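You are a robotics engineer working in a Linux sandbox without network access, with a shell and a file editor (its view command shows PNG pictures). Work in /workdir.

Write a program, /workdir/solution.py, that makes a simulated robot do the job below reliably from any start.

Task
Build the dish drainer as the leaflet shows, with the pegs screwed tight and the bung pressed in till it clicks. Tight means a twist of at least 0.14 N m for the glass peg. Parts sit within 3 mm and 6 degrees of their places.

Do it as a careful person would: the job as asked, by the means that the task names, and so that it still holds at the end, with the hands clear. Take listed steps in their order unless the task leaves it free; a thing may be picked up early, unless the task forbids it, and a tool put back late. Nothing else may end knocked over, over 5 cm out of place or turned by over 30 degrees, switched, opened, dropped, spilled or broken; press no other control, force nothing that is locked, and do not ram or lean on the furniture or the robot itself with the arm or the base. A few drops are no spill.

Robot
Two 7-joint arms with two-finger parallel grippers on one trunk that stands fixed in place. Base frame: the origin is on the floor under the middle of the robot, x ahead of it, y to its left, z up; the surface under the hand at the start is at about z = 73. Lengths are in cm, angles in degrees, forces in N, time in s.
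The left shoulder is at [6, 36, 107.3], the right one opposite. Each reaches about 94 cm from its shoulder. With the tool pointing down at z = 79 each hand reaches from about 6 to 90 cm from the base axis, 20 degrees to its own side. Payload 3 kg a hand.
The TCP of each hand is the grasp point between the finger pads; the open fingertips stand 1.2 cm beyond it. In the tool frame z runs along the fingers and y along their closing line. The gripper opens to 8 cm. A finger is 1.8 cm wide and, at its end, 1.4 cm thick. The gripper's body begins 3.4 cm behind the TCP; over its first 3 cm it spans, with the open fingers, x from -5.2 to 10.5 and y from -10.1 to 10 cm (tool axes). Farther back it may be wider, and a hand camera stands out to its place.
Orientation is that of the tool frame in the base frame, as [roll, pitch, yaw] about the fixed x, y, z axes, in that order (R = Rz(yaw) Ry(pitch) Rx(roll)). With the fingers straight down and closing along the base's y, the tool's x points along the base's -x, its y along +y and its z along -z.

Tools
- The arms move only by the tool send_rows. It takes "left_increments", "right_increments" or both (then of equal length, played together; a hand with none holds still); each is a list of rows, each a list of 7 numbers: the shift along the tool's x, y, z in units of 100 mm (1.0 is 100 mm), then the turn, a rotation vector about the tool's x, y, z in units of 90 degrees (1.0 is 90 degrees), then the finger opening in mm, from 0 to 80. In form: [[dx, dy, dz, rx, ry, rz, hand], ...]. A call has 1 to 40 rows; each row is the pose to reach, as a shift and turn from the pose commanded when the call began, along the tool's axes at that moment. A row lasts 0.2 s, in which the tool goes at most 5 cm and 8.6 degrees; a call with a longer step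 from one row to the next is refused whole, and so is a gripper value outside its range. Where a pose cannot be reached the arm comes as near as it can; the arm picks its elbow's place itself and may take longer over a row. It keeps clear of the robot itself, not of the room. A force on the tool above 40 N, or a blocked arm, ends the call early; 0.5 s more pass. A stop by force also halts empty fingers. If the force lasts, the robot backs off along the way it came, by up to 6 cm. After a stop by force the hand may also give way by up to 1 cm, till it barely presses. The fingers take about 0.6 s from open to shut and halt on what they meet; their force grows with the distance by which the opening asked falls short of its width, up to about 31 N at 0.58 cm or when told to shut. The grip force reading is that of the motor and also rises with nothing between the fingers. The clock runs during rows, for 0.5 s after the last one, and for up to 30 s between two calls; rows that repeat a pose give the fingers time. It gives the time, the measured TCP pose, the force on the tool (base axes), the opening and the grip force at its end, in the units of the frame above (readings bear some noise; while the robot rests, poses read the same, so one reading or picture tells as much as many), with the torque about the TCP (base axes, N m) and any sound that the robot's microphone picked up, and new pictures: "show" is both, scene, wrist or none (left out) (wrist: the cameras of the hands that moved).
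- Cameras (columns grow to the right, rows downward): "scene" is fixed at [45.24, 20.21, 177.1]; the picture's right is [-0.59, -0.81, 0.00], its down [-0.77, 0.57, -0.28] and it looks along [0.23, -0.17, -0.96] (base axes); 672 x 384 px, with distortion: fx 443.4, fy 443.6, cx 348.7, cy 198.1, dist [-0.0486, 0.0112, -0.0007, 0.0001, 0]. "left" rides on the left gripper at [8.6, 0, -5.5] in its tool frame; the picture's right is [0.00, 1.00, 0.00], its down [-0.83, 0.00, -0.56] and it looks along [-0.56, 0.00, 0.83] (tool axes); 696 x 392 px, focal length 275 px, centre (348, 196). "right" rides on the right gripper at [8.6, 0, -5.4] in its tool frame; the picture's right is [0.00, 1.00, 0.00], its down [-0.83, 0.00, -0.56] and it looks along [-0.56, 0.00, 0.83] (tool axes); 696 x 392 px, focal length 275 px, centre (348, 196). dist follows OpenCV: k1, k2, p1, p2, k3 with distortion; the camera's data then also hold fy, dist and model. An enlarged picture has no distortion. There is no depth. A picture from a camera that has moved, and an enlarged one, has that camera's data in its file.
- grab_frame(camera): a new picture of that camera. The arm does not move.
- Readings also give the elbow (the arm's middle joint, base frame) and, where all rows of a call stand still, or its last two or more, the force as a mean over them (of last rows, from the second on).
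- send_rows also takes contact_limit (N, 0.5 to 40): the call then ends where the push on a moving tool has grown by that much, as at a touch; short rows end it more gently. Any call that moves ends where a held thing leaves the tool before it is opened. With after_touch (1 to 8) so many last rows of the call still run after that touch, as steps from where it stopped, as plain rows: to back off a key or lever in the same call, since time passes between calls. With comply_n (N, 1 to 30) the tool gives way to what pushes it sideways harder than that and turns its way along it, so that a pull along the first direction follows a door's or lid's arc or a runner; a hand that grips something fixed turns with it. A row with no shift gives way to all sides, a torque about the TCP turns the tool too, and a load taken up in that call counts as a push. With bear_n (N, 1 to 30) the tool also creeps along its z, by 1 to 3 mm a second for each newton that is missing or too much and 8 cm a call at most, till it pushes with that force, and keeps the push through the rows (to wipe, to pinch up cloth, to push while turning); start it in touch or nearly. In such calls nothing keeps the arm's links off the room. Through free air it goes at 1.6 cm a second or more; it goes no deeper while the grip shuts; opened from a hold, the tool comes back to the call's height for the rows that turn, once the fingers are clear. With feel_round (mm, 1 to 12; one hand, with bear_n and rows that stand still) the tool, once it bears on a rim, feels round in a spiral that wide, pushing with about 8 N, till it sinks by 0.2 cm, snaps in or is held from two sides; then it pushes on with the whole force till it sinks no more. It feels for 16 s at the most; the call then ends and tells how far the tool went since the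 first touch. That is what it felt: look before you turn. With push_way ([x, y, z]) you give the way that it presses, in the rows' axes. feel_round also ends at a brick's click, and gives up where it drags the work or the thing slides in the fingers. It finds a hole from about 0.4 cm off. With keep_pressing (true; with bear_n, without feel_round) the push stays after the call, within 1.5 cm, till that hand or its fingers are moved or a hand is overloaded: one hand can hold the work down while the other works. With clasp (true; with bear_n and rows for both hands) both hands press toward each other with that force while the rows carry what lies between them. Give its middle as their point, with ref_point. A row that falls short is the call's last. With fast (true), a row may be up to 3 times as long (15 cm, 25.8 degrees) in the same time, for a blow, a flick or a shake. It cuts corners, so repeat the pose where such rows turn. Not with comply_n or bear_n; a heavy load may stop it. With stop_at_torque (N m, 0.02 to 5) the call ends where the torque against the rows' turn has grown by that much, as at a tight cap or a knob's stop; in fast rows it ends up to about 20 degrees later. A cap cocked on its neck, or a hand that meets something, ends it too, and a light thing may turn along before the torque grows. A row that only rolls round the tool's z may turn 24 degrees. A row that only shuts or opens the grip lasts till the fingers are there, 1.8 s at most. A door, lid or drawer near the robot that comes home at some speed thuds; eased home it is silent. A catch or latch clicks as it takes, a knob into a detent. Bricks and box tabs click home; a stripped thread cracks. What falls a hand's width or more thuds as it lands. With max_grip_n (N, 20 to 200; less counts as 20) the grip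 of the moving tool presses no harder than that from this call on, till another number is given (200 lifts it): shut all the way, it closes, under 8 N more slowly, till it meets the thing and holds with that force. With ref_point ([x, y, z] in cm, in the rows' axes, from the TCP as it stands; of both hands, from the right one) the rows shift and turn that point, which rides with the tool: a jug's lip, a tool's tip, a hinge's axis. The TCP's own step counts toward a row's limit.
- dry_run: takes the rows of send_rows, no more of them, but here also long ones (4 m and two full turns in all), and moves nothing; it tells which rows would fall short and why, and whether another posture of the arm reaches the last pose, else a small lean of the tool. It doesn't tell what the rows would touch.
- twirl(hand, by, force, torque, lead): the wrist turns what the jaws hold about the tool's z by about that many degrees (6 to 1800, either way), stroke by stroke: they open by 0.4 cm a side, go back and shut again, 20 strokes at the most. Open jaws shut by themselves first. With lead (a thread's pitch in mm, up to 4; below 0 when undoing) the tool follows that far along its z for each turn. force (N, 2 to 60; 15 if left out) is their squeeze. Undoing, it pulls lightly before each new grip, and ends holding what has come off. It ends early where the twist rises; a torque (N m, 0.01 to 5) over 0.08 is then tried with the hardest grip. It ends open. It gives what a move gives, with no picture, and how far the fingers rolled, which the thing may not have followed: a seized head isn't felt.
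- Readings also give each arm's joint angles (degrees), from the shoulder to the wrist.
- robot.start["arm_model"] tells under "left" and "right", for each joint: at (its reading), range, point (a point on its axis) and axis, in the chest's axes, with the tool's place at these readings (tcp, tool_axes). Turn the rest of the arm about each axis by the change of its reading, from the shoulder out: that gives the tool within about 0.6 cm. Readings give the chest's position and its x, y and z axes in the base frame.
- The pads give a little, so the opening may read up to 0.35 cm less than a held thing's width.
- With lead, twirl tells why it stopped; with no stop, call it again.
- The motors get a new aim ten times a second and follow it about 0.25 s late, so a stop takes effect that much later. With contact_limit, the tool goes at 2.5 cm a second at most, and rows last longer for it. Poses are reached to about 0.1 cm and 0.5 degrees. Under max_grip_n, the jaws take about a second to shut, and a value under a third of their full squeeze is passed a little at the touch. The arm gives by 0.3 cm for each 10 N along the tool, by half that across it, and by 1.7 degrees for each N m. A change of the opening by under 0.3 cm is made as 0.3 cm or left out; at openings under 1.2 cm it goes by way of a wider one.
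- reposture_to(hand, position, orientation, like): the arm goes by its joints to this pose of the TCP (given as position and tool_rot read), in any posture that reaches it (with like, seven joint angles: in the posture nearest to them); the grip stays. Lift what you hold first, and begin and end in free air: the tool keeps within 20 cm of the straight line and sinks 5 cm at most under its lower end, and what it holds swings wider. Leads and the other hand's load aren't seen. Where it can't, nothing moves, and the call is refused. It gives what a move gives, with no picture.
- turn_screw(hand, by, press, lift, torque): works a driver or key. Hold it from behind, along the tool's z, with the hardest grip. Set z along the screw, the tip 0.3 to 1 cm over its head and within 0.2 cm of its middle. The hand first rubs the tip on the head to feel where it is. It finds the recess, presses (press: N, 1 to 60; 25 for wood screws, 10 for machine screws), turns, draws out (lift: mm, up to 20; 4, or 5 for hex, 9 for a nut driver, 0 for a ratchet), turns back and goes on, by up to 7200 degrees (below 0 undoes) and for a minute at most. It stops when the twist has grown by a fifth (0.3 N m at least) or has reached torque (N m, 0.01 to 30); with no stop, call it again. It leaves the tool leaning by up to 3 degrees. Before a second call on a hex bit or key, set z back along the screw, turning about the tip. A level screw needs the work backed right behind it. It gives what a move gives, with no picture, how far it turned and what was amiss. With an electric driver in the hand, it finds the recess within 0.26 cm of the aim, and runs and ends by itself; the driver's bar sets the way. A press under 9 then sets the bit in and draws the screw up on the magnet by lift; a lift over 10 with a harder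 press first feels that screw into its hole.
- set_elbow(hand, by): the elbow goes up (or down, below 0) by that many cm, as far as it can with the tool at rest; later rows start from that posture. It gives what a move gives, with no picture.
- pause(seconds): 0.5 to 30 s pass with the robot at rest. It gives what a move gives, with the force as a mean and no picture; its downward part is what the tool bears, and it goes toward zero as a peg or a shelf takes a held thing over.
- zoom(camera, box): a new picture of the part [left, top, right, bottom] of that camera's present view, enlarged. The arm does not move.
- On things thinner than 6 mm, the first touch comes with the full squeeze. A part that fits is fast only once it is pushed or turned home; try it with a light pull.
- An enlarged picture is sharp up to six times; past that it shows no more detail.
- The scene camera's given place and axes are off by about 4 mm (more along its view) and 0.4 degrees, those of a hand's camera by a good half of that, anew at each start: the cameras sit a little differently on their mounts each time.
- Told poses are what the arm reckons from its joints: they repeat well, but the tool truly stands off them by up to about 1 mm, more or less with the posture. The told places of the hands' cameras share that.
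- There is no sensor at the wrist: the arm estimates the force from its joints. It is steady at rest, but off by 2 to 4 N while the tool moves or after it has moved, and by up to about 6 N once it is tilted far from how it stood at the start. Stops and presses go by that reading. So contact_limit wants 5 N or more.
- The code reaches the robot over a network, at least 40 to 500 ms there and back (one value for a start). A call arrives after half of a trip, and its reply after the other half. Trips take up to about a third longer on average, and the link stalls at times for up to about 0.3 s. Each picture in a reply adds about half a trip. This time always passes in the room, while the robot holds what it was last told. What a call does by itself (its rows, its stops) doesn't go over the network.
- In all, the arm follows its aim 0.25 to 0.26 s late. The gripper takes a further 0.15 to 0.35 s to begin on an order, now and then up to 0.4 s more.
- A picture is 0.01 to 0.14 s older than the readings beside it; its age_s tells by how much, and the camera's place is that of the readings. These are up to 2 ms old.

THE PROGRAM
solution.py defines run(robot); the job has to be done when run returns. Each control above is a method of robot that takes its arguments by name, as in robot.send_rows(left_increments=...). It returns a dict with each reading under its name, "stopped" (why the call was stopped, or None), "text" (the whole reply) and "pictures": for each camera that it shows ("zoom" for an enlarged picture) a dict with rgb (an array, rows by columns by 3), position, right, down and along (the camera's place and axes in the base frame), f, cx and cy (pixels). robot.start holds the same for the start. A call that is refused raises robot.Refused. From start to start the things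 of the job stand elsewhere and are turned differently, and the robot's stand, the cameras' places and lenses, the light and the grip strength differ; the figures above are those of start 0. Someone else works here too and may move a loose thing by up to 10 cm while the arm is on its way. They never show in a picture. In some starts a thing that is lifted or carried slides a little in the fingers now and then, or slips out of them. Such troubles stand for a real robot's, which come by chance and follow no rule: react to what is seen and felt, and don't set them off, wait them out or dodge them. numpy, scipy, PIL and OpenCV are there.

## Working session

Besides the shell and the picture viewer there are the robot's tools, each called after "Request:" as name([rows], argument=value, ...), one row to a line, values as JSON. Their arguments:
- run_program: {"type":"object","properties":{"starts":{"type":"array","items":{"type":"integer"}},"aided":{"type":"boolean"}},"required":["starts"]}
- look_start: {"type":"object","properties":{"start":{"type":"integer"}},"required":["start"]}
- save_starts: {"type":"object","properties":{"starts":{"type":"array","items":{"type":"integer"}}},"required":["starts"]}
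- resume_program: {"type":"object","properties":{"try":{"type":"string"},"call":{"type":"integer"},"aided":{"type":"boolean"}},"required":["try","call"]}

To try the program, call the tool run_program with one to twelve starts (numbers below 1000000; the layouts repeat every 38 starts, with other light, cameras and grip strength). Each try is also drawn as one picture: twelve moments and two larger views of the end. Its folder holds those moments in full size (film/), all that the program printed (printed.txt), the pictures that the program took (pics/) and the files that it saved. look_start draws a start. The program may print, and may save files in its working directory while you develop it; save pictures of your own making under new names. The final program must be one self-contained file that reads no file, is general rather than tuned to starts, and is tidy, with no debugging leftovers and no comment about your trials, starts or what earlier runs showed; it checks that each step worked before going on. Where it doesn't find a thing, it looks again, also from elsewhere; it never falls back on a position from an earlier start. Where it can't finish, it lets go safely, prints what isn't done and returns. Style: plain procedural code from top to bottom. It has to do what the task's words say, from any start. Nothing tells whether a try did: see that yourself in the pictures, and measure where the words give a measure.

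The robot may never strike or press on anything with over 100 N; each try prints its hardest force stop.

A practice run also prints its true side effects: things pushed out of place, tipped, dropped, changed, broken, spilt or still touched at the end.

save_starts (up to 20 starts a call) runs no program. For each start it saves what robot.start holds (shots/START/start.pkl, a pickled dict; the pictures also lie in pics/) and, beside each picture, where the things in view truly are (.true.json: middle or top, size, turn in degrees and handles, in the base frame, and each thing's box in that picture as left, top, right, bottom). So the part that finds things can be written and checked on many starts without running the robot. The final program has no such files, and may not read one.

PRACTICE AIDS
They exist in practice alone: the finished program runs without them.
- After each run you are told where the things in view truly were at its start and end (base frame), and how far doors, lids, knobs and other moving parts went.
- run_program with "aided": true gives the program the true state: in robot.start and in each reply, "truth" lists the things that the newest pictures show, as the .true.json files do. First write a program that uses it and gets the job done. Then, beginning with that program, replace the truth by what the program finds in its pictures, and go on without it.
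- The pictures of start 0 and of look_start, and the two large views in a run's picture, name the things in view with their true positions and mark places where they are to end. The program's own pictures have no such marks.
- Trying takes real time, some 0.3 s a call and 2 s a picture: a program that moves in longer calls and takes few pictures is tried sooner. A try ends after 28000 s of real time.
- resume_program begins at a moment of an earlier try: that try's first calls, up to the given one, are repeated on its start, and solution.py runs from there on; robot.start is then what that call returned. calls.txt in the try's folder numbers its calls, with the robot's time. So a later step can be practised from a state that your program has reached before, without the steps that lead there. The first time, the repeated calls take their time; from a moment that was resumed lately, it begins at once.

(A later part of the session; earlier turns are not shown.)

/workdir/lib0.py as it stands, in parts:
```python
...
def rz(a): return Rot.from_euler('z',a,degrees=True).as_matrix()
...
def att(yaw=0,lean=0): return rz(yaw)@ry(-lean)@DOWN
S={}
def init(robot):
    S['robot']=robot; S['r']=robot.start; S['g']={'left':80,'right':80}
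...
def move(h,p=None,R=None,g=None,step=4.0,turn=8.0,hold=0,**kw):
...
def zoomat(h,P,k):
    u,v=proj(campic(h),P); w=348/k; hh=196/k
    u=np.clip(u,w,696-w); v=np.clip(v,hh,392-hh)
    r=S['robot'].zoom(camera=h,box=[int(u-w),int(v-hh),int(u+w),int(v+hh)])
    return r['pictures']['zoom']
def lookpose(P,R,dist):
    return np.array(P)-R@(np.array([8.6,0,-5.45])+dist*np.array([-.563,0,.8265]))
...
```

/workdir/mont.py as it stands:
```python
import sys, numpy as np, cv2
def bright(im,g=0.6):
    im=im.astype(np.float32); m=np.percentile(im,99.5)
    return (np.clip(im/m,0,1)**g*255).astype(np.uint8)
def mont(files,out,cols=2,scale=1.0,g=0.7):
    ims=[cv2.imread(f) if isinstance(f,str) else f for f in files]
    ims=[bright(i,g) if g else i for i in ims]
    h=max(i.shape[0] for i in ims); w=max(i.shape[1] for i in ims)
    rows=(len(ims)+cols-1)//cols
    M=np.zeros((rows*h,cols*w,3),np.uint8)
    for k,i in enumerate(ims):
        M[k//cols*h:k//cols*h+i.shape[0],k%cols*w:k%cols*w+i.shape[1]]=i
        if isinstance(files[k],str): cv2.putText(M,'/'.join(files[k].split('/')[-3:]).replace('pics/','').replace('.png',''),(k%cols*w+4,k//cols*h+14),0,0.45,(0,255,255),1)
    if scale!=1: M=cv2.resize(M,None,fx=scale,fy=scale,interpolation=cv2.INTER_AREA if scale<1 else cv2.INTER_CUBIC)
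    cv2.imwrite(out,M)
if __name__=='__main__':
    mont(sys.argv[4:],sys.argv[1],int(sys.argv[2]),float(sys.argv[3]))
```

Request:
run_program(starts=[0])

```text
start 0: the program ran to its end; ended at 33 s after 29 calls; force stops 0; side effects: none; picture: runs/003_start0/film.png
truly, at the start (base frame, cm): beech rail middle [72.5, -22.7, 75.0], turned 0.0 degrees; beech rail middle [80.1, -30.2, 75.0], turned 5.0 degrees; plate hoop middle [79.5, 32.9, 78.8], turned -90.0 degrees; plate hoop middle [79.5, 29.7, 78.8], turned -90.0 degrees; plate hoop middle [79.5, 26.5, 78.8], turned -90.0 degrees; plate hoop middle [79.5, 23.3, 78.8], turned -90.0 degrees; plate hoop middle [79.5, 20.1, 78.8], turned -90.0 degrees; cutlery holder middle [61.3, 32.1, 78.5], turned -29.0 degrees; cutlery divider middle [64.2, 21.3, 79.2], turned -90.0 degrees; glass peg middle [61.0, -35.0, 78.3], turned 90.0 degrees; glass peg middle [66.8, -35.0, 78.3], turned 90.0 degrees; glass peg middle [72.6, -35.0, 78.3], turned 90.0 degrees; glass peg middle [78.4, -35.0, 78.3], turned 90.0 degrees; drain bung middle [75.4, -38.7, 75.1], turned 101.0 degrees; drainer base middle [71.5, -1.5, 76.2], turned -90.0 degrees; grey parts board middle [72.5, -1.5, 74.8], turned -90.0 degrees
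truly, at the end (base frame, cm): beech rail middle [72.5, -22.7, 75.0], turned 0.0 degrees; beech rail middle [80.1, -30.2, 75.0], turned 5.0 degrees; plate hoop middle [79.5, 32.9, 78.8], turned -90.0 degrees; plate hoop middle [79.5, 29.7, 78.8], turned -90.0 degrees; plate hoop middle [79.5, 26.5, 78.8], turned -90.0 degrees; plate hoop middle [79.5, 23.3, 78.8], turned -90.0 degrees; plate hoop middle [79.5, 20.1, 78.8], turned -90.0 degrees; cutlery holder middle [61.3, 32.1, 78.5], turned -29.0 degrees; cutlery divider middle [64.2, 21.3, 79.2], turned -90.0 degrees; glass peg middle [66.8, -35.0, 78.3], turned 90.0 degrees; glass peg middle [72.6, -35.0, 78.3], turned 90.0 degrees; glass peg middle [78.4, -35.0, 78.3], turned 90.0 degrees; drain bung middle [75.4, -38.7, 75.1], turned 101.0 degrees; drainer base middle [71.5, -1.5, 76.2], turned -90.0 degrees; grey parts board middle [72.5, -1.5, 74.8], turned -90.0 degrees; bottle pump middle [60.1, 72.0, 79.6], turned 0.0 degrees
 [10.0, -320.0]
right t 16.1 p [ 62.58 -21.31  85.62] err [-12.92  27.79   2.36] [ -7.93   3.55 -32.47] F [0.0, 0.5, -0.1] T [0.07, 0.21, -0.13] w 8.0 q [-9.3, 42.4, 17.7, 92.4, -161.3, -33.2, 110.9]  right hand out of reach, approached as far as the arm can: row 1 (row 1: joint 5, 6 at its end (1 is at the shoulder); short by 3.0 cm and 3.0 degrees) | right joints allow a turn about the tool's z of: [10.0, -320.0]
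right t 17.2 p [ 60.89 -22.36  87.39] err [ 10.89   7.64 -12.61] [ 12.36 -21.23  48.77] F [0.0, 0.2, -1.4] T [0.11, 0.08, -0.13] w 8.0 q [-5.8, 36.5, 13.0, 97.7, -160.1, -32.9, 118.6]  right hand out of reach, approached as far as the arm can: row 2 (row 2: joint 6, 7 at its end (1 is at the shoulder); short by 2.5 cm and 8.0 degrees) | right joints allow a turn about the tool's z of: [0.0, -330.0]
left t 20.3 p [71.95 12.76 89.38] err [-3.53  4.26  1.71] [ 0.09 -4.6  -0.05] F [-1.9, -1.7, 0.1] T [0.1, -0.23, 0.01] w 8.0 q [15.7, 71.6, 3.4, 27.5, 5.5, 109.0, 18.0]  left hand out of reach, approached as far as the arm can: row 10 (row 10: the arm is stretched; short by 2.0 cm and 2.0 degrees) | left joints allow a turn about the tool's z of: [230.0, -100.0]
left t 21.6 p [73.96 16.47 91.77] err [-4.86 -8.03 -5.31] [ 0.1   6.2  -0.14] F [-0.9, -2.0, -0.1] T [0.0, -0.15, -0.09] w 8.0 q [13.5, 72.1, 2.2, 22.8, 4.5, 110.5, 15.1]  left hand out of reach, approached as far as the arm can: row 2 (row 2: the arm is stretched; short by 3.0 cm and 2.0 degrees) | left joints allow a turn about the tool's z of: [230.0, -100.0]
left t 24.6 p [75.12 36.47 92.11] err [-0.01 -0.04 -0.06] [-0.31 -0.01 -0.23] F [0.4, -2.7, -0.1] T [0.29, -0.08, 0.02] w 8.0 q [-23.1, 34.0, 22.1, 98.3, 10.6, 45.0, -82.5]  left joints allow a turn about the tool's z of: [160.0, -220.0]
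left t 27.4 p [52.79 21.24 87.97] err [ 0.04 -0.06 -0.03] [ 0.26 -0.1   0.45] F [0.8, -0.4, 0.6] T [0.13, -0.15, 0.23] w 8.0 q [54.3, 14.6, -22.2, 149.4, 54.4, -13.8, -21.8]  left joints allow a turn about the tool's z of: [320.0, -170.0]
left t 30.4 p [64.78 30.09 92.6 ] err [-0.   -0.08 -0.07] [0.02 0.22 0.06] F [-1.5, -1.1, 2.2] T [-0.12, -0.42, 0.04] w 8.0 q [47.0, 50.0, -51.7, 84.4, 19.6, 92.9, -36.8]  left joints allow a turn about the tool's z of: [190.0, -180.0]
left t 32.6 p [54.99 35.75 93.32] err [0.11 0.09 0.01] [ 0.13  0.04 -0.38] F [1.2, -0.8, -0.2] T [0.24, -0.08, -0.12] w 8.0 q [85.0, -1.6, -85.4, 144.6, 7.0, 27.1, -35.8]  left joints allow a turn about the tool's z of: [220.0, -190.0]
```

```bash
cd /workdir; cut -c1-260 runs/003_start0/printed.txt | head -9; ls runs/003_start0/pics/*zoom.png; python3 mont.py v/a.png 2 1 $(ls runs/003_start0/pics/*zoom.png | head -8)
```

```text
left t 2.2 p [ 49.96  39.99 100.01] err [-0.04 -0.01  0.01] [-0.2 -0.1 -0. ] F [1.1, -2.1, 0.4] T [0.3, -0.28, 0.09] w 8.0 q [3.4, -12.9, -8.6, 144.2, -2.3, 48.5, -3.5]  left joints allow a turn about the tool's z of: [210.0, -130.0]
right t 5.3 p [69.61 -5.84 96.03] err [-5.83 -4.34  1.36] [-0.09 -6.7   0.05] F [-0.2, -1.3, 0.8] T [0.18, 0.12, -0.08] w 8.0 q [19.6, 67.9, 9.3, 24.9, 2.7, 112.4, 25.5]  right hand out of reach, approached as far as the arm can: row 9 (row 9: the arm is stret
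right t 6.2 p [69.72 -6.1  95.74] err [-5.76  5.4   8.07] [-0.09 -6.6   0.05] F [0.8, -0.7, 1.2] T [0.04, 0.16, 0.08] w 8.0 q [19.4, 68.0, 9.2, 25.1, 2.7, 112.2, 25.2]  right hand out of reach, approached as far as the arm can: row 1 (row 1: the arm is stretch
right t 9.3 p [ 55.4  -10.56  84.34] err [-0.1  -0.06  0.08] [0.25 0.4  0.07] F [-0.2, 0.6, -2.1] T [-0.16, -0.1, -0.02] w 8.0 q [84.9, 46.9, -66.5, 130.3, -74.1, -21.9, 118.2]  right joints allow a turn about the tool's z of: [160.0, -340.0]
right t 12.3 p [ 61.13 -18.67  85.04] err [ 0.05  0.18 -0.09] [-0.13 -0.23 -0.15] F [2.2, 0.0, -0.6] T [0.16, 0.26, 0.11] w 8.0 q [4.6, 38.5, -2.1, 102.7, -126.4, -32.8, 78.6]  right joints allow a turn about the tool's z of: [40.0, -310.0]
right t 13.5 p [ 62.11 -19.24  85.7 ] err [-14.34   6.26  -7.97] [ 30.73 -54.11  49.95] F [0.6, 0.7, -0.7] T [0.01, 0.25, -0.03] w 8.0 q [-6.3, 41.9, 17.1, 92.5, -161.9, -32.6, 115.1]  right hand out of reach, approached as far as the arm can: row 1 (row 1: jo
right t 15.2 p [ 62.41 -20.41  85.78] err [-5.83 24.05 -3.06] [  5.82  -1.6  -13.28] F [1.4, 0.2, -0.4] T [0.01, 0.31, 0.09] w 8.0 q [-7.5, 41.9, 17.0, 92.4, -161.7, -33.1, 113.2]  right hand out of reach, approached as far as the arm can: row 1 (row 1: joint 
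right t 16.1 p [ 62.58 -21.31  85.62] err [-12.92  27.79   2.36] [ -7.93   3.55 -32.47] F [0.0, 0.5, -0.1] T [0.07, 0.21, -0.13] w 8.0 q [-9.3, 42.4, 17.7, 92.4, -161.3, -33.2, 110.9]  right hand out of reach, approached as far as the arm can: row 1 (row 1: jo
right t 17.2 p [ 60.89 -22.36  87.39] err [ 10.89   7.64 -12.61] [ 12.36 -21.23  48.77] F [0.0, 0.2, -1.4] T [0.11, 0.08, -0.13] w 8.0 q [-5.8, 36.5, 13.0, 97.7, -160.1, -32.9, 118.6]  right hand out of reach, approached as far as the arm can: row 2 (row 2: jo
runs/003_start0/pics/002_zoom.png
runs/003_start0/pics/005_zoom.png
runs/003_start0/pics/007_zoom.png
runs/003_start0/pics/009_zoom.png
runs/003_start0/pics/012_zoom.png
runs/003_start0/pics/014_zoom.png
runs/003_start0/pics/016_zoom.png
runs/003_start0/pics/018_zoom.png
runs/003_start0/pics/022_zoom.png
runs/003_start0/pics/024_zoom.png
runs/003_start0/pics/026_zoom.png
runs/003_start0/pics/029_zoom.png
runs/003_start0/pics/031_zoom.png
runs/003_start0/pics/034_zoom.png
```

View /workdir/v/a.png

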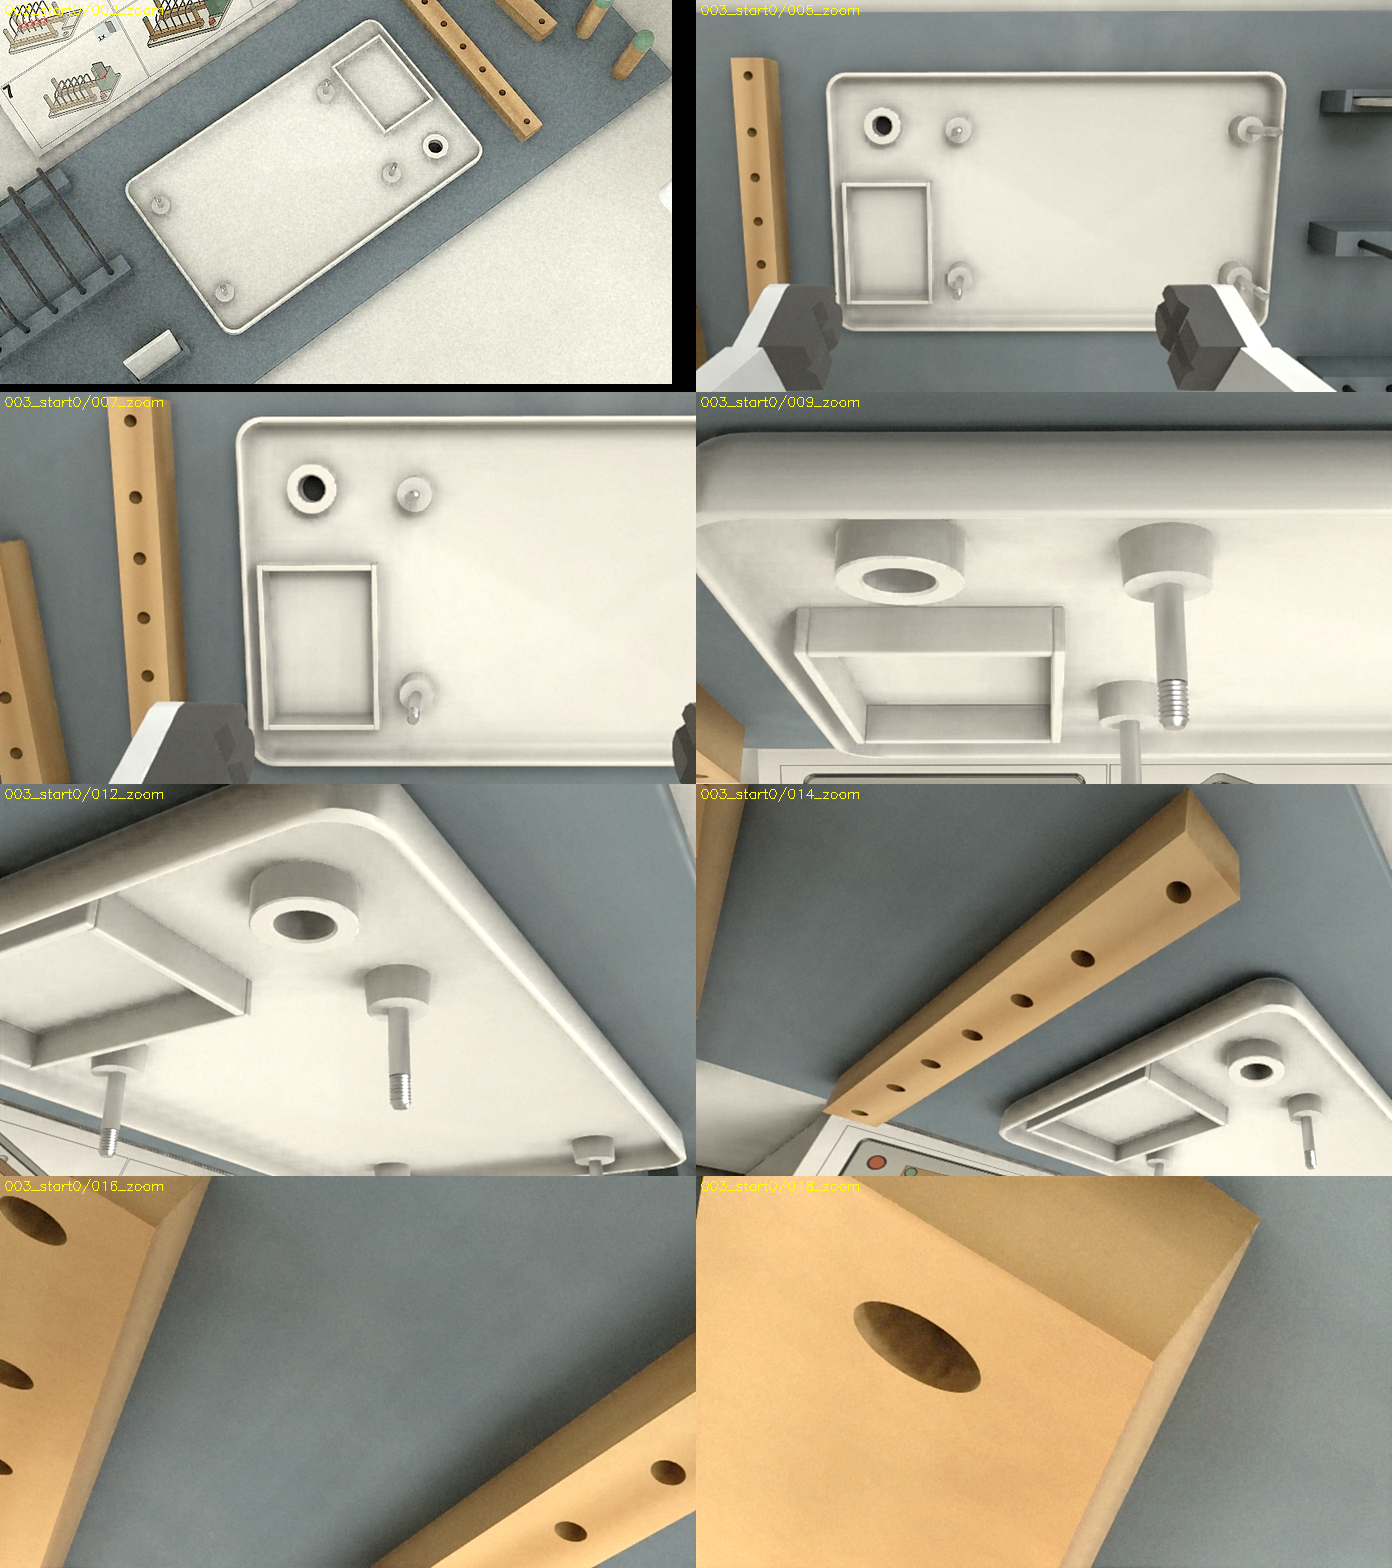

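```bash
cd /workdir; python3 mont.py v/a.png 2 1 $(ls runs/003_start0/pics/*zoom.png | tail -6)
```

```text
(no output)
```

View /workdir/v/a.png

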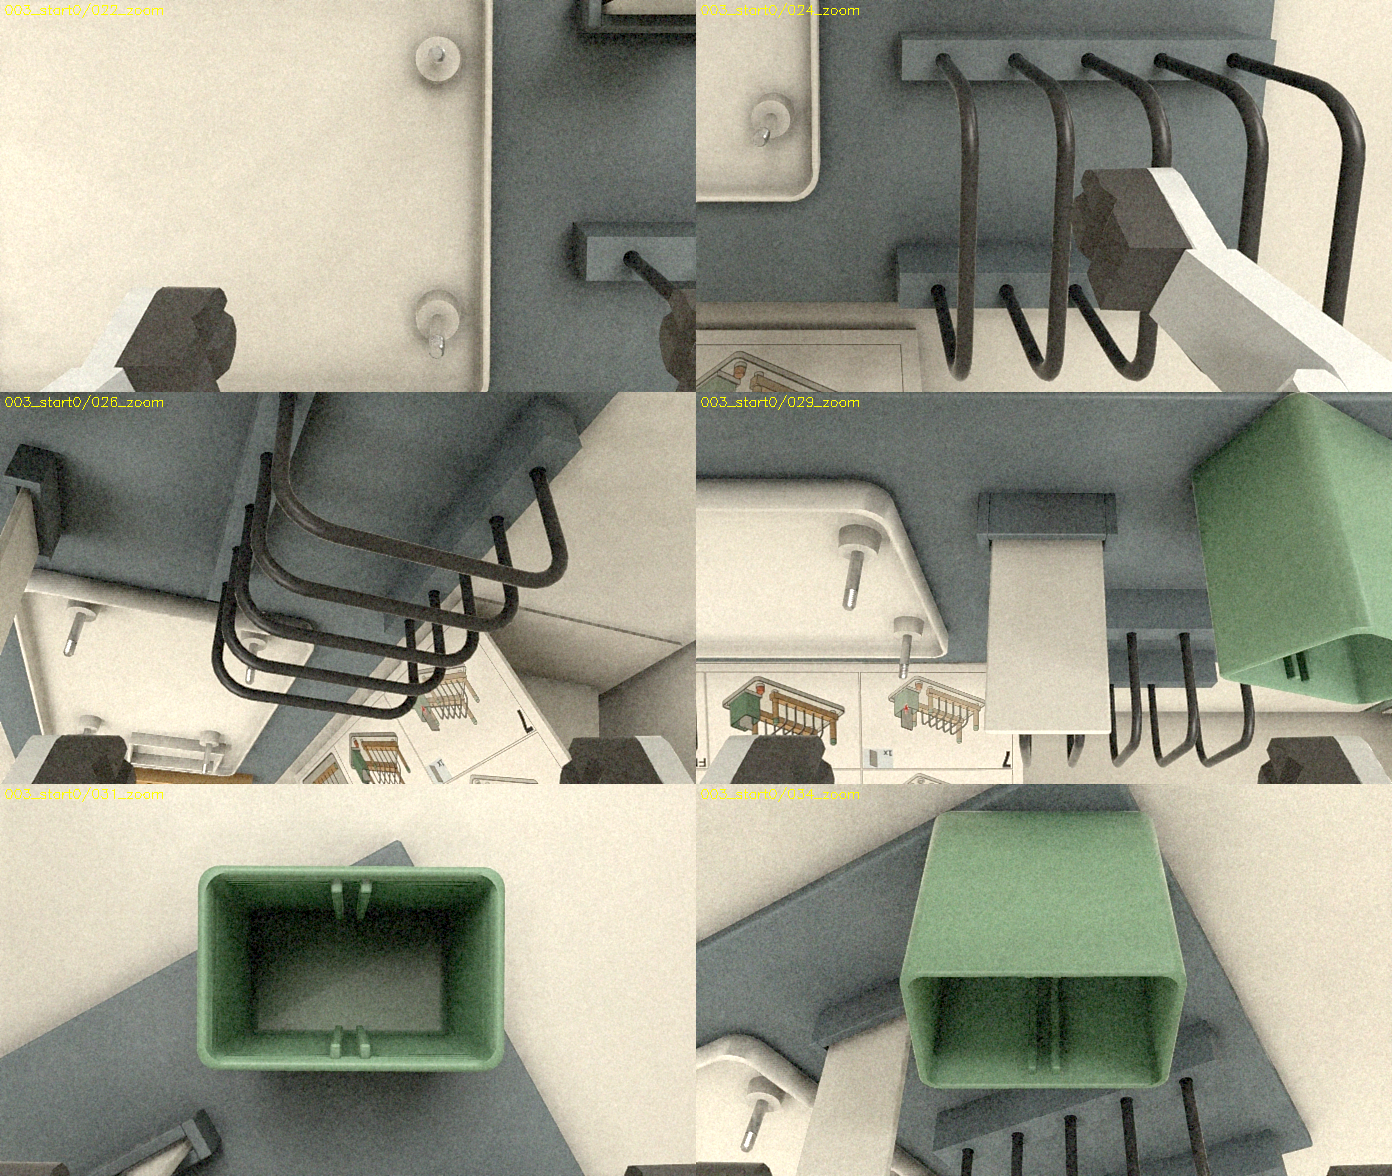

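```bash
cd /workdir; cat > geo.py <<'EOF'
import json,numpy as np,cv2
np.set_printoptions(precision=2,suppress=True,linewidth=170)
def load(f):
    f=f.replace('.png','').replace('.json','')
    d=json.load(open(f+'.json')); d={k:(np.array(v) if isinstance(v,list) else v) for k,v in d.items()}
    d['rgb']=cv2.imread(f+'.png')[:,:,::-1].copy(); return d
def ray(p,u,v):
    d=p['along']+p['right']*(u-p['cx'])/p['f']+p['down']*(v-p['cy'])/p['f']; return d/np.linalg.norm(d)
def onz(p,u,v,z):
    d=ray(p,u,v); return p['position']+d*(z-p['position'][2])/d[2]
def tri(obs):
    A=np.zeros((3,3));b=np.zeros(3)
    for p,u,v in obs:
        d=ray(p,u,v);M=np.eye(3)-np.outer(d,d);A+=M;b+=M@p['position']
    X=np.linalg.solve(A,b)
    return X,np.array([np.linalg.norm(np.cross(X-p['position'],ray(p,u,v))) for p,u,v in obs])
def proj(pic,P):
    d=np.array(P)-pic['position']; z=d@pic['along']
    return np.stack([pic['cx']+pic['f']*(d@pic['right'])/z, pic['cy']+pic['f']*(d@pic['down'])/z],-1)
EOF
cat > t2.py <<'EOF'
from geo import *
P={k:load(f'runs/003_start0/pics/{k:03d}_zoom') for k in [2,5,7,9,12,14,22,24,26,29,31,34]}
B=np.array([71.5,-1.5,74])
def t(n,*o):
    X,e=tri([(P[k],u%696,v%392) for k,u,v in o]); print(n,X-B,e)
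t('ring top',(7,312,489),(9,900,578),(12,304,924),(14,1255,1069))
t('stud near right tip',(7,415,494),(9,1174,727),(12,401,1107),(14,1311,1167))
t('boss top',(7,415,494),(9,1167,586),(12,398,1000))
t('thread start',(7,415,494),(9,1172,683),(12,400,1078))
t('far right tip',(7,414,720),(12,107,1154))
t('frame near left',(7,377,565),(9,1065,650),(12,251,1013))
t('frame near right',(7,257,565),(9,796,656),(12,94,930))
t('frame far left',(7,379,729),(9,1062,741))
for n,k,u,v,z in [('tipL near',5,1279,131,78.5),('tipL far',5,1265,295,78.5),('tipR near',5,959,130,78.5),('tipR far',5,957,297,78.5),('fr',5,842,182,75.4),('fr',5,932,182,75.4),('fr',5,933,304,75.4),('fr',5,846,304,75.4),
 ('rim',5,1050,72,75.4),('rim',5,1050,330,75.4),('rim',5,833,200,75.4),('rim',5,1278,200,75.4)]+[('hole',14,u,v,76) for u,v in [(1178,892),(1083,958),(1022,1001),(972,1035),(930,1064),(895,1088),(858,1113),(1185,830),(1240,898)]]+[('hole',7,u,v,76) for u,v in [(130,421),(135,497),(139,558),(143,618),(147,676)]]+[('ring',7,u,v,75.4) for u,v in [(287,489),(337,489),(299,489),(325,489)]]+[('hold',31,u,v,83) for u,v in [(198,968),(504,968),(350,866),(350,1070),(210,968),(492,968),(332,885),(343,885),(360,885),(371,885),(350,877),(350,1059)]]+[('hoopfoot',24,u,v,76) for u,v in [(942,60),(1015,60),(1088,60),(1160,60),(1234,60),(937,291),(1006,291)]]:
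    print(n,onz(P[k],u%696,v%392,z)-B)
EOF
python3 t2.py
```

```text
ring top [ -5.79 -11.62   1.64] [0.3  0.11 0.19 0.19]
stud near right tip [-5.62 -6.16  4.71] [0.2  0.14 0.13 0.12]
boss top [-5.48 -6.25  1.65] [0.24 0.15 0.34]
thread start [-5.55 -6.18  3.87] [0.17 0.1  0.2 ]
far right tip [ 5.56 -6.13  4.71] [0.15 0.15]
frame near left [-1.71 -8.24  1.91] [0.2  0.07 0.24]
frame near right [ -1.75 -14.48   2.11] [0.21 0.09 0.24]
frame far left [ 7.54 -8.24  1.99] [0.07 0.07]
tipL near [-5.38 14.33  4.5 ]
tipL far [ 5.61 14.35  4.5 ]
tipR near [-5.42 -6.07  4.5 ]
tipR far [ 5.78 -6.28  4.5 ]
fr [ -1.44 -14.77   1.4 ]
fr [-1.45 -8.26  1.4 ]
fr [ 7.85 -8.32  1.4 ]
fr [  7.86 -14.86   1.4 ]
rim [-9.29  0.12  1.4 ]
rim [9.92 0.51 1.4 ]
rim [ -0.11 -15.48   1.4 ]
rim [-0.16 16.9   1.4 ]
hole [ -9.42 -20.69   2.  ]
hole [ -5.44 -20.67   2.  ]
hole [ -2.11 -20.63   2.  ]
hole [  1.17 -20.63   2.  ]
hole [  4.51 -20.61   2.  ]
hole [  7.79 -20.6    2.  ]
hole [ 11.86 -20.6    2.  ]
hole [-10.66 -21.83   2.  ]
hole [-10.69 -19.58   2.  ]
hole [ -8.96 -20.76   2.  ]
hole [ -5.09 -20.77   2.  ]
hole [ -1.89 -20.77   2.  ]
hole [  1.35 -20.77   2.  ]
hole [  4.56 -20.76   2.  ]
ring [ -5.49 -13.06   1.4 ]
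ring [ -5.49 -10.43   1.4 ]
ring [ -5.49 -12.43   1.4 ]
ring [ -5.49 -11.06   1.4 ]
hold [-12.44  30.14   9.  ]
hold [-8.37 37.51  9.  ]
hold [-12.87  35.15   9.  ]
hold [-7.96 32.45  9.  ]
hold [-12.28  30.43   9.  ]
hold [-8.53 37.22  9.  ]
hold [-12.66  34.47   9.  ]
hold [-12.51  34.73   9.  ]
hold [-12.28  35.14   9.  ]
hold [-12.14  35.41   9.  ]
hold [-12.61  35.01   9.  ]
hold [-8.23 32.59  9.  ]
hoopfoot [ 2.4  21.72  2.  ]
hoopfoot [ 2.41 25.03  2.  ]
hoopfoot [ 2.41 28.34  2.  ]
hoopfoot [ 2.42 31.6   2.  ]
hoopfoot [ 2.43 34.96  2.  ]
hoopfoot [13.74 21.7   2.  ]
hoopfoot [13.75 25.02  2.  ]
```

```bash
cd /workdir; cat >> lib0.py <<'EOF'
def zoomscene(P,k):
    pic=S['robot'].start['pictures']['scene']
    u,v=proj(pic,P); w=336/k; hh=192/k
    u=np.clip(u,w,672-w); v=np.clip(v,hh,384-hh)
    return S['robot'].zoom(camera='scene',box=[int(u-w),int(v-hh),int(u+w),int(v+hh)])['pictures']['zoom']
EOF
cat > e2.py <<'EOF'
def run(robot):
    init(robot)
    B=np.array([71.5,-1.5,74])
    h='left'
    P=np.array([76,5,116.])
    R=att(-20,70)
    move(h,P,R)
    zoomscene(P-R[:,2]*6,1.9)
    move(h,P,R@rz(90))
    zoomscene(P-R[:,2]*6,1.9)
    move(h,P,R@rz(180))
    zoomscene(P-R[:,2]*6,1.9)
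    move(h,P,R@rz(180),g=20,hold=5)
    zoomscene(P-R[:,2]*1,6)
    robot.zoom(camera=h,box=[248,260,448,380])
    move(h,g=80,hold=5)
    robot.zoom(camera=h,box=[160,255,320,355])
    h='right'
    P=np.array([75.4,-38.7,75.1]); R=att(25,20)
    move(h,lookpose(P,R,24),R)
    zoomat(h,P,6)
    P=np.array([66.8,-35,78.3]); R=att(45,20)
    move(h,lookpose(P,R,27),R)
    zoomat(h,P,3)
EOF
cat lib0.py e2.py > solution.py
```

```text
(no output)
```

Request:
run_program(starts=[0])

```text
start 0: the program ran to its end; ended at 17 s after 15 calls; force stops 0; side effects: none; picture: runs/004_start0/film.png
truly, at the start (base frame, cm): beech rail middle [72.5, -22.7, 75.0], turned 0.0 degrees; beech rail middle [80.1, -30.2, 75.0], turned 5.0 degrees; plate hoop middle [79.5, 32.9, 78.8], turned -90.0 degrees; plate hoop middle [79.5, 29.7, 78.8], turned -90.0 degrees; plate hoop middle [79.5, 26.5, 78.8], turned -90.0 degrees; plate hoop middle [79.5, 23.3, 78.8], turned -90.0 degrees; plate hoop middle [79.5, 20.1, 78.8], turned -90.0 degrees; cutlery holder middle [61.3, 32.1, 78.5], turned -29.0 degrees; cutlery divider middle [64.2, 21.3, 79.2], turned -90.0 degrees; glass peg middle [61.0, -35.0, 78.3], turned 90.0 degrees; glass peg middle [66.8, -35.0, 78.3], turned 90.0 degrees; glass peg middle [72.6, -35.0, 78.3], turned 90.0 degrees; glass peg middle [78.4, -35.0, 78.3], turned 90.0 degrees; drain bung middle [75.4, -38.7, 75.1], turned 101.0 degrees; drainer base middle [71.5, -1.5, 76.2], turned -90.0 degrees; grey parts board middle [72.5, -1.5, 74.8], turned -90.0 degrees
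truly, at the end (base frame, cm): beech rail middle [72.5, -22.7, 75.0], turned 0.0 degrees; beech rail middle [80.1, -30.2, 75.0], turned 5.0 degrees; plate hoop middle [79.5, 32.9, 78.8], turned -90.0 degrees; plate hoop middle [79.5, 29.7, 78.8], turned -90.0 degrees; plate hoop middle [79.5, 26.5, 78.8], turned -90.0 degrees; plate hoop middle [79.5, 23.3, 78.8], turned -90.0 degrees; plate hoop middle [79.5, 20.1, 78.8], turned -90.0 degrees; cutlery holder middle [61.3, 32.1, 78.5], turned -29.0 degrees; cutlery divider middle [64.2, 21.3, 79.2], turned -90.0 degrees; glass peg middle [61.0, -35.0, 78.3], turned 90.0 degrees; glass peg middle [66.8, -35.0, 78.3], turned 90.0 degrees; glass peg middle [72.6, -35.0, 78.3], turned 90.0 degrees; glass peg middle [78.4, -35.0, 78.3], turned 90.0 degrees; drain bung middle [75.4, -38.7, 75.1], turned 101.0 degrees; drainer leaflet middle [99.0, -1.5, 86.3], turned -90.0 degrees; drainer base middle [71.5, -1.5, 76.2], turned -90.0 degrees
left t 2.6 p [ 75.94   4.86 116.02] err [-0.06 -0.14  0.02] [-0.19  0.49 -0.34] F [1.0, -1.0, 0.7] T [0.16, 0.13, 0.29] w 8.0 q [58.1, 29.3, -48.8, 103.7, -39.6, -21.9, 56.2]  left joints allow a turn about the tool's z of: [300.0, -190.0]
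left t 5.7 p [ 76.07   5.13 115.99] err [ 0.07  0.13 -0.01] [ 0.31 -0.32  0.2 ] F [3.1, -1.6, -0.2] T [0.33, 0.01, 0.27] w 8.0 q [66.7, 39.0, -66.4, 98.8, -53.5, -27.8, -9.4]  left joints allow a turn about the tool's z of: [210.0, -280.0]
left t 8.9 p [ 75.96   5.   115.95] err [-0.04  0.   -0.05] [-0.   -0.21 -0.01] F [1.6, -1.8, -0.2] T [0.21, -0.09, 0.37] w 8.0 q [66.2, 37.8, -64.8, 99.4, -52.2, -27.4, -101.6]  left joints allow a turn about the tool's z of: [120.0, -360.0]
left t 10.8 p [ 76.     4.96 116.03] err [ 0.   -0.04  0.03] [ 0.1   0.18 -0.01] F [1.9, -1.9, 0.7] T [0.22, 0.07, 0.3] w 2.02 q [65.3, 36.9, -63.5, 98.8, -54.1, -26.4, -100.8]  left joints allow a turn about the tool's z of: [120.0, -360.0]
left t 13.6 p [ 76.     4.96 116.03] err [0. 0. 0.] [0. 0. 0.] F [1.8, -1.7, 0.7] T [0.21, 0.05, 0.29] w 7.98 q [65.3, 36.9, -63.5, 98.8, -54.1, -26.4, -100.8]  left joints allow a turn about the tool's z of: [120.0, -360.0]
right t 15.9 p [ 66.8  -42.74  87.03] err [ 0.04 -0.01  0.09] [-0.13  0.05 -0.13] F [-1.1, 1.1, -0.6] T [-0.09, -0.03, -0.26] w 8.0 q [-10.4, 23.5, 4.9, 124.5, 28.9, 16.8, -57.7]  right joints allow a turn about the tool's z of: [200.0, -210.0]
right t 17.2 p [ 58.27 -43.51  91.78] err [-0.07 -0.05 -0.11] [ 0.07 -0.07  0.1 ] F [0.9, -1.2, -2.9] T [0.26, 0.08, 0.01] w 8.0 q [-20.6, 7.4, 11.0, 137.6, 34.0, 27.3, -84.2]  right joints allow a turn about the tool's z of: [200.0, -130.0]
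```

```bash
cd /workdir; d=$(ls -d runs/* | tail -1); cut -c1-200 $d/printed.txt; python3 mont.py v/a.png 2 1 $d/pics/*zoom.png
```

```text
left t 2.6 p [ 75.94   4.86 116.02] err [-0.06 -0.14  0.02] [-0.19  0.49 -0.34] F [1.0, -1.0, 0.7] T [0.16, 0.13, 0.29] w 8.0 q [58.1, 29.3, -48.8, 103.7, -39.6, -21.9, 56.2]  left joints allow a turn
left t 5.7 p [ 76.07   5.13 115.99] err [ 0.07  0.13 -0.01] [ 0.31 -0.32  0.2 ] F [3.1, -1.6, -0.2] T [0.33, 0.01, 0.27] w 8.0 q [66.7, 39.0, -66.4, 98.8, -53.5, -27.8, -9.4]  left joints allow a turn
left t 8.9 p [ 75.96   5.   115.95] err [-0.04  0.   -0.05] [-0.   -0.21 -0.01] F [1.6, -1.8, -0.2] T [0.21, -0.09, 0.37] w 8.0 q [66.2, 37.8, -64.8, 99.4, -52.2, -27.4, -101.6]  left joints allow a t
left t 10.8 p [ 76.     4.96 116.03] err [ 0.   -0.04  0.03] [ 0.1   0.18 -0.01] F [1.9, -1.9, 0.7] T [0.22, 0.07, 0.3] w 2.02 q [65.3, 36.9, -63.5, 98.8, -54.1, -26.4, -100.8]  left joints allow a tu
left t 13.6 p [ 76.     4.96 116.03] err [0. 0. 0.] [0. 0. 0.] F [1.8, -1.7, 0.7] T [0.21, 0.05, 0.29] w 7.98 q [65.3, 36.9, -63.5, 98.8, -54.1, -26.4, -100.8]  left joints allow a turn about the tool
right t 15.9 p [ 66.8  -42.74  87.03] err [ 0.04 -0.01  0.09] [-0.13  0.05 -0.13] F [-1.1, 1.1, -0.6] T [-0.09, -0.03, -0.26] w 8.0 q [-10.4, 23.5, 4.9, 124.5, 28.9, 16.8, -57.7]  right joints allow a
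right t 17.2 p [ 58.27 -43.51  91.78] err [-0.07 -0.05 -0.11] [ 0.07 -0.07  0.1 ] F [0.9, -1.2, -2.9] T [0.26, 0.08, 0.01] w 8.0 q [-20.6, 7.4, 11.0, 137.6, 34.0, 27.3, -84.2]  right joints allow a tu
```

View /workdir/v/a.png

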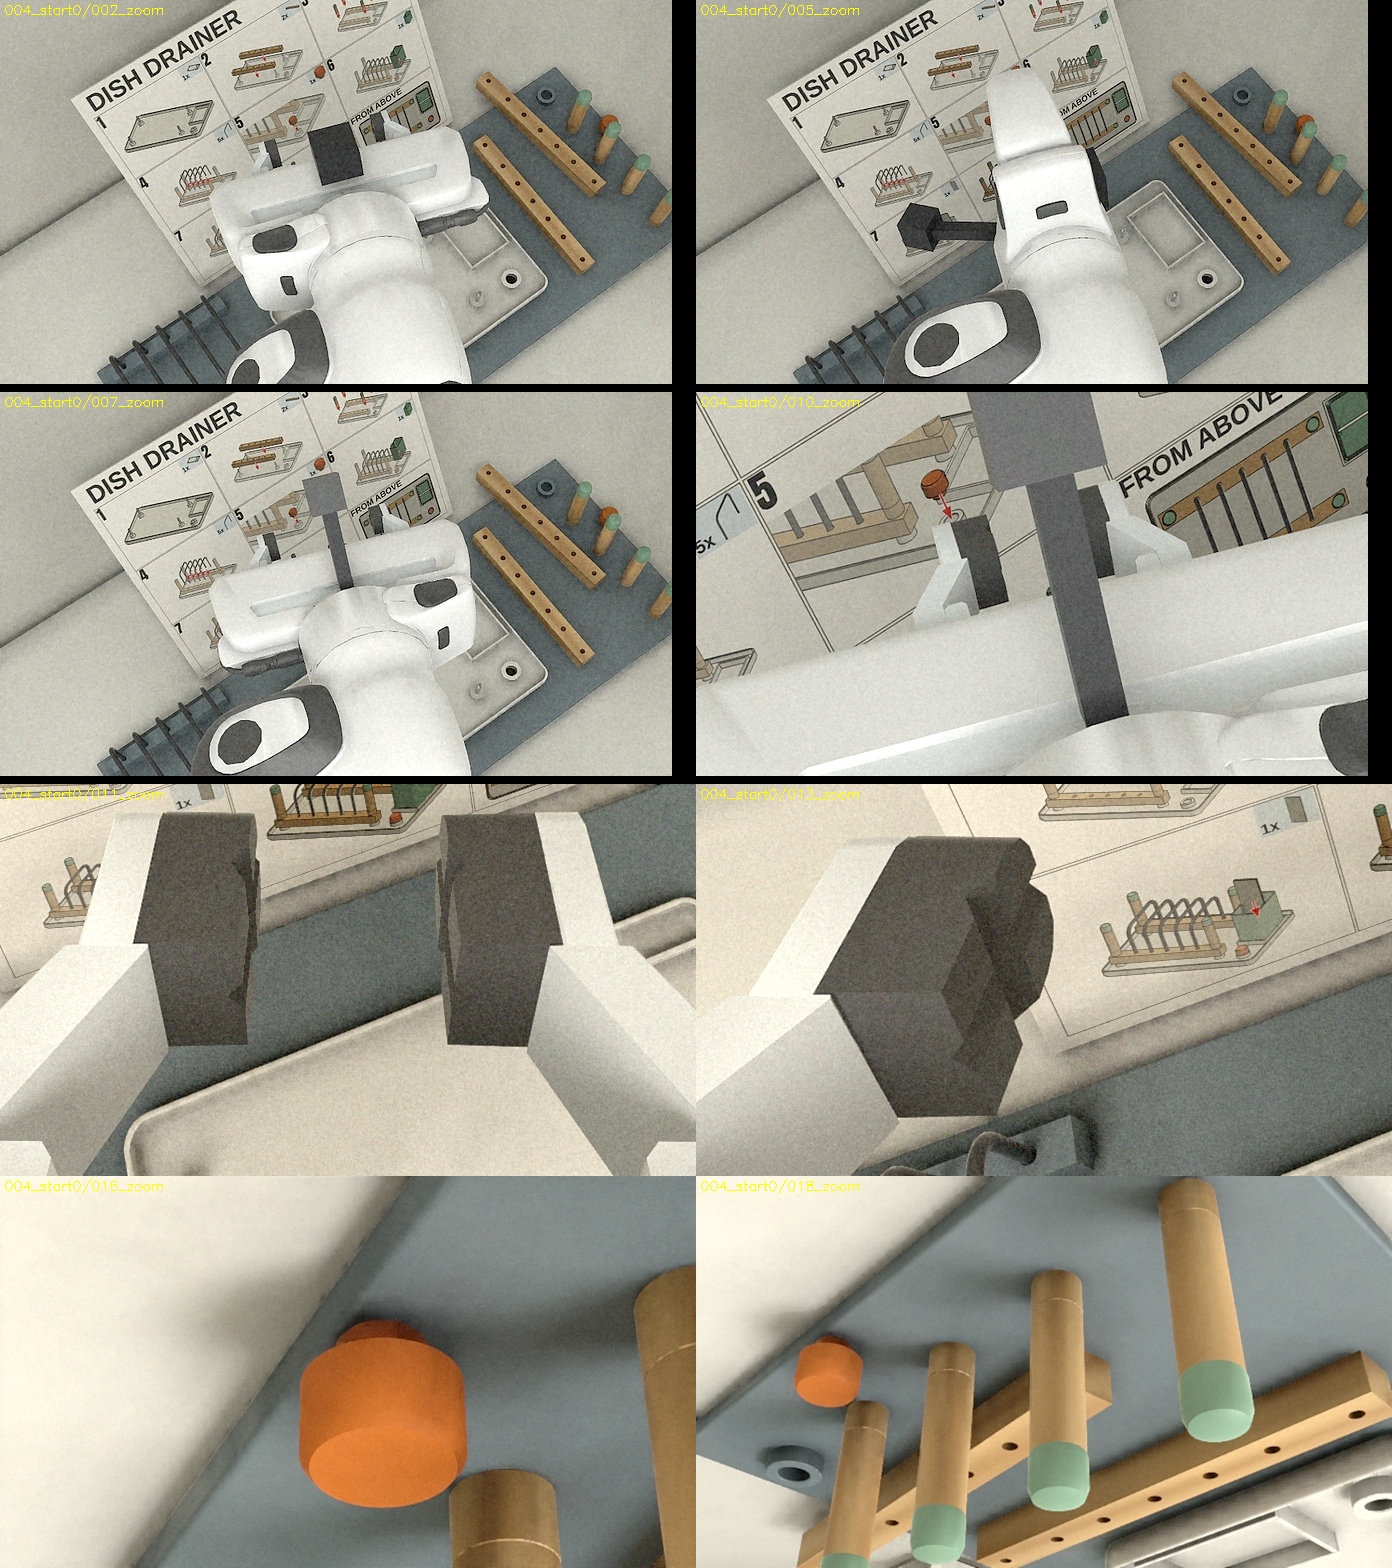

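```bash
cd /workdir
cat > t3.py <<'EOF'
from geo import *
from scipy.optimize import least_squares
from scipy.spatial.transform import Rotation as Rot
P={k:load(f'runs/003_start0/pics/{k:03d}_zoom') for k in [5,7,9,12,14]}
B=np.array([71.5,-1.5,74])
obs={'ring':[(5,882,125),(7,312,489),(9,900,578),(12,304,924),(14,1255,1069)],
'tipNR':[(5,959,130),(7,415,494),(9,1174,725),(12,401,1105),(14,1311,1166)],
'boss':[(7,415,494),(9,1167,585),(12,398,996)],
'thr':[(7,415,494),(9,1172,683),(12,400,1078)],
'tipFR':[(5,957,294),(7,414,718),(12,107,1153)],
'fNL':[(5,932,182),(7,377,565),(9,1065,650),(12,251,1011)],
'fNR':[(5,842,182),(7,257,565),(9,796,652),(12,94,928)],
'fFL':[(5,933,304),(7,379,729),(9,1062,741)],
'h0':[(5,748,75),(7,130,421),(14,1178,892)],'h1':[(5,752,132),(7,135,497),(14,1083,958)],'h2':[(5,755,177),(7,139,558),(14,1022,1001)],'h3':[(5,758,221),(7,143,618),(14,972,1035)],'h4':[(5,761,264),(7,147,676),(14,930,1064)]}
known={f'h{i}':np.array([72.5+d,-22.7,76]) for i,d in enumerate([-10.3,-6.4,-3.2,0,3.2])}
def cor(p,x):
    C=np.stack([p['right'],p['down'],p['along']],1); q=dict(p); q['position']=p['position']+C@x[:3]; C=C@Rot.from_rotvec(x[3:6],degrees=True).as_matrix()
    q['right'],q['down'],q['along']=C.T; return q
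def res(x):
    r=[]
    for n,o in obs.items():
        oo=[(cor(P[k],x),u%696,v%392) for k,u,v in o]
        X=known[n] if n in known else tri(oo)[0]
        for p,u,v in oo: r+=list((proj(p,X)-[u,v])*np.linalg.norm(X-p['position'])/p['f'])
    return np.r_[r,x[:3]*.1,x[3:]*.1]
s=least_squares(res,np.zeros(6)); print(s.x,np.sqrt(np.mean(s.fun**2)))
for n,o in obs.items():
    X,e=tri([(cor(P[k],s.x),u%696,v%392) for k,u,v in o]); print(n,X-B,e)
p=cor(P[5],s.x)
for u,v,z in [(1050,71,75.6),(1050,331,75.6),(832,200,75.6),(1279,200,75.6),(1279,131,78.45),(1265,295,78.45),(1247,131,75.6),(1236,277,75.6)]: print(onz(p,u-696,v,z)-B)
np.save('v/cor003.npy',s.x)
# rectified top view
def rect(p,z,x0,x1,y0,y1,r):
    X,Y=np.meshgrid(np.arange(x1,x0,-r),np.arange(y1,y0,-r),indexing='ij'); uv=proj(p,np.stack([X,Y,X*0+z],-1)).astype(np.float32)
    return cv2.remap(p['rgb'][:,:,::-1].copy(),uv[...,0]-.5,uv[...,1]-.5,cv2.INTER_CUBIC)
im=rect(cor(P[7],s.x),75.6,61.5,81.5,-18.5,-4.5,0.02)
import mont
im=mont.bright(im,1.3)
for i in range(0,1000,50): cv2.line(im,(0,i),(8,i),(0,0,255)); cv2.putText(im,str(10-i//50),(10,i+4),0,.4,(0,0,255))
for i in range(0,700,50): cv2.line(im,(i,0),(i,8),(0,0,255)); cv2.putText(im,str(-3-i//50),(i-12,20),0,.4,(0,0,255))
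cv2.imwrite('v/a.png',im)
EOF
python3 t3.py
```

```text
[-0.43 -0.31 -0.11 -0.06  0.03  0.1 ] 0.05030662981245362
ring [ -5.83 -12.15   1.48] [0.05 0.04 0.04 0.07 0.05]
tipNR [-5.62 -6.6   4.45] [0.13 0.1  0.09 0.09 0.09]
boss [-5.54 -6.72  1.36] [0.02 0.14 0.15]
thr [-5.61 -6.65  3.66] [0.07 0.06 0.08]
tipFR [ 5.39 -6.71  4.49] [0.07 0.05 0.03]
fNL [-1.77 -8.71  1.66] [0.05 0.06 0.03 0.03]
fNR [ -1.85 -15.02   1.86] [0.04 0.09 0.11 0.12]
fFL [ 7.41 -8.7   1.76] [0.02 0.09 0.11]
h0 [ -9.31 -21.21   1.96] [0.04 0.03 0.01]
h1 [ -5.41 -21.2    1.98] [0.03 0.03 0.  ]
h2 [ -2.21 -21.19   2.02] [0.03 0.03 0.  ]
h3 [  1.01 -21.19   2.02] [0.03 0.04 0.01]
h4 [  4.22 -21.18   2.04] [0.04 0.04 0.  ]
[-9.64 -0.31  1.6 ]
[9.65 0.05 1.6 ]
[ -0.45 -15.93   1.6 ]
[-0.44 16.47  1.6 ]
[-5.64 14.01  4.45]
[ 5.42 14.02  4.45]
[-5.45 13.76  1.6 ]
[ 5.4  13.78  1.6 ]
```

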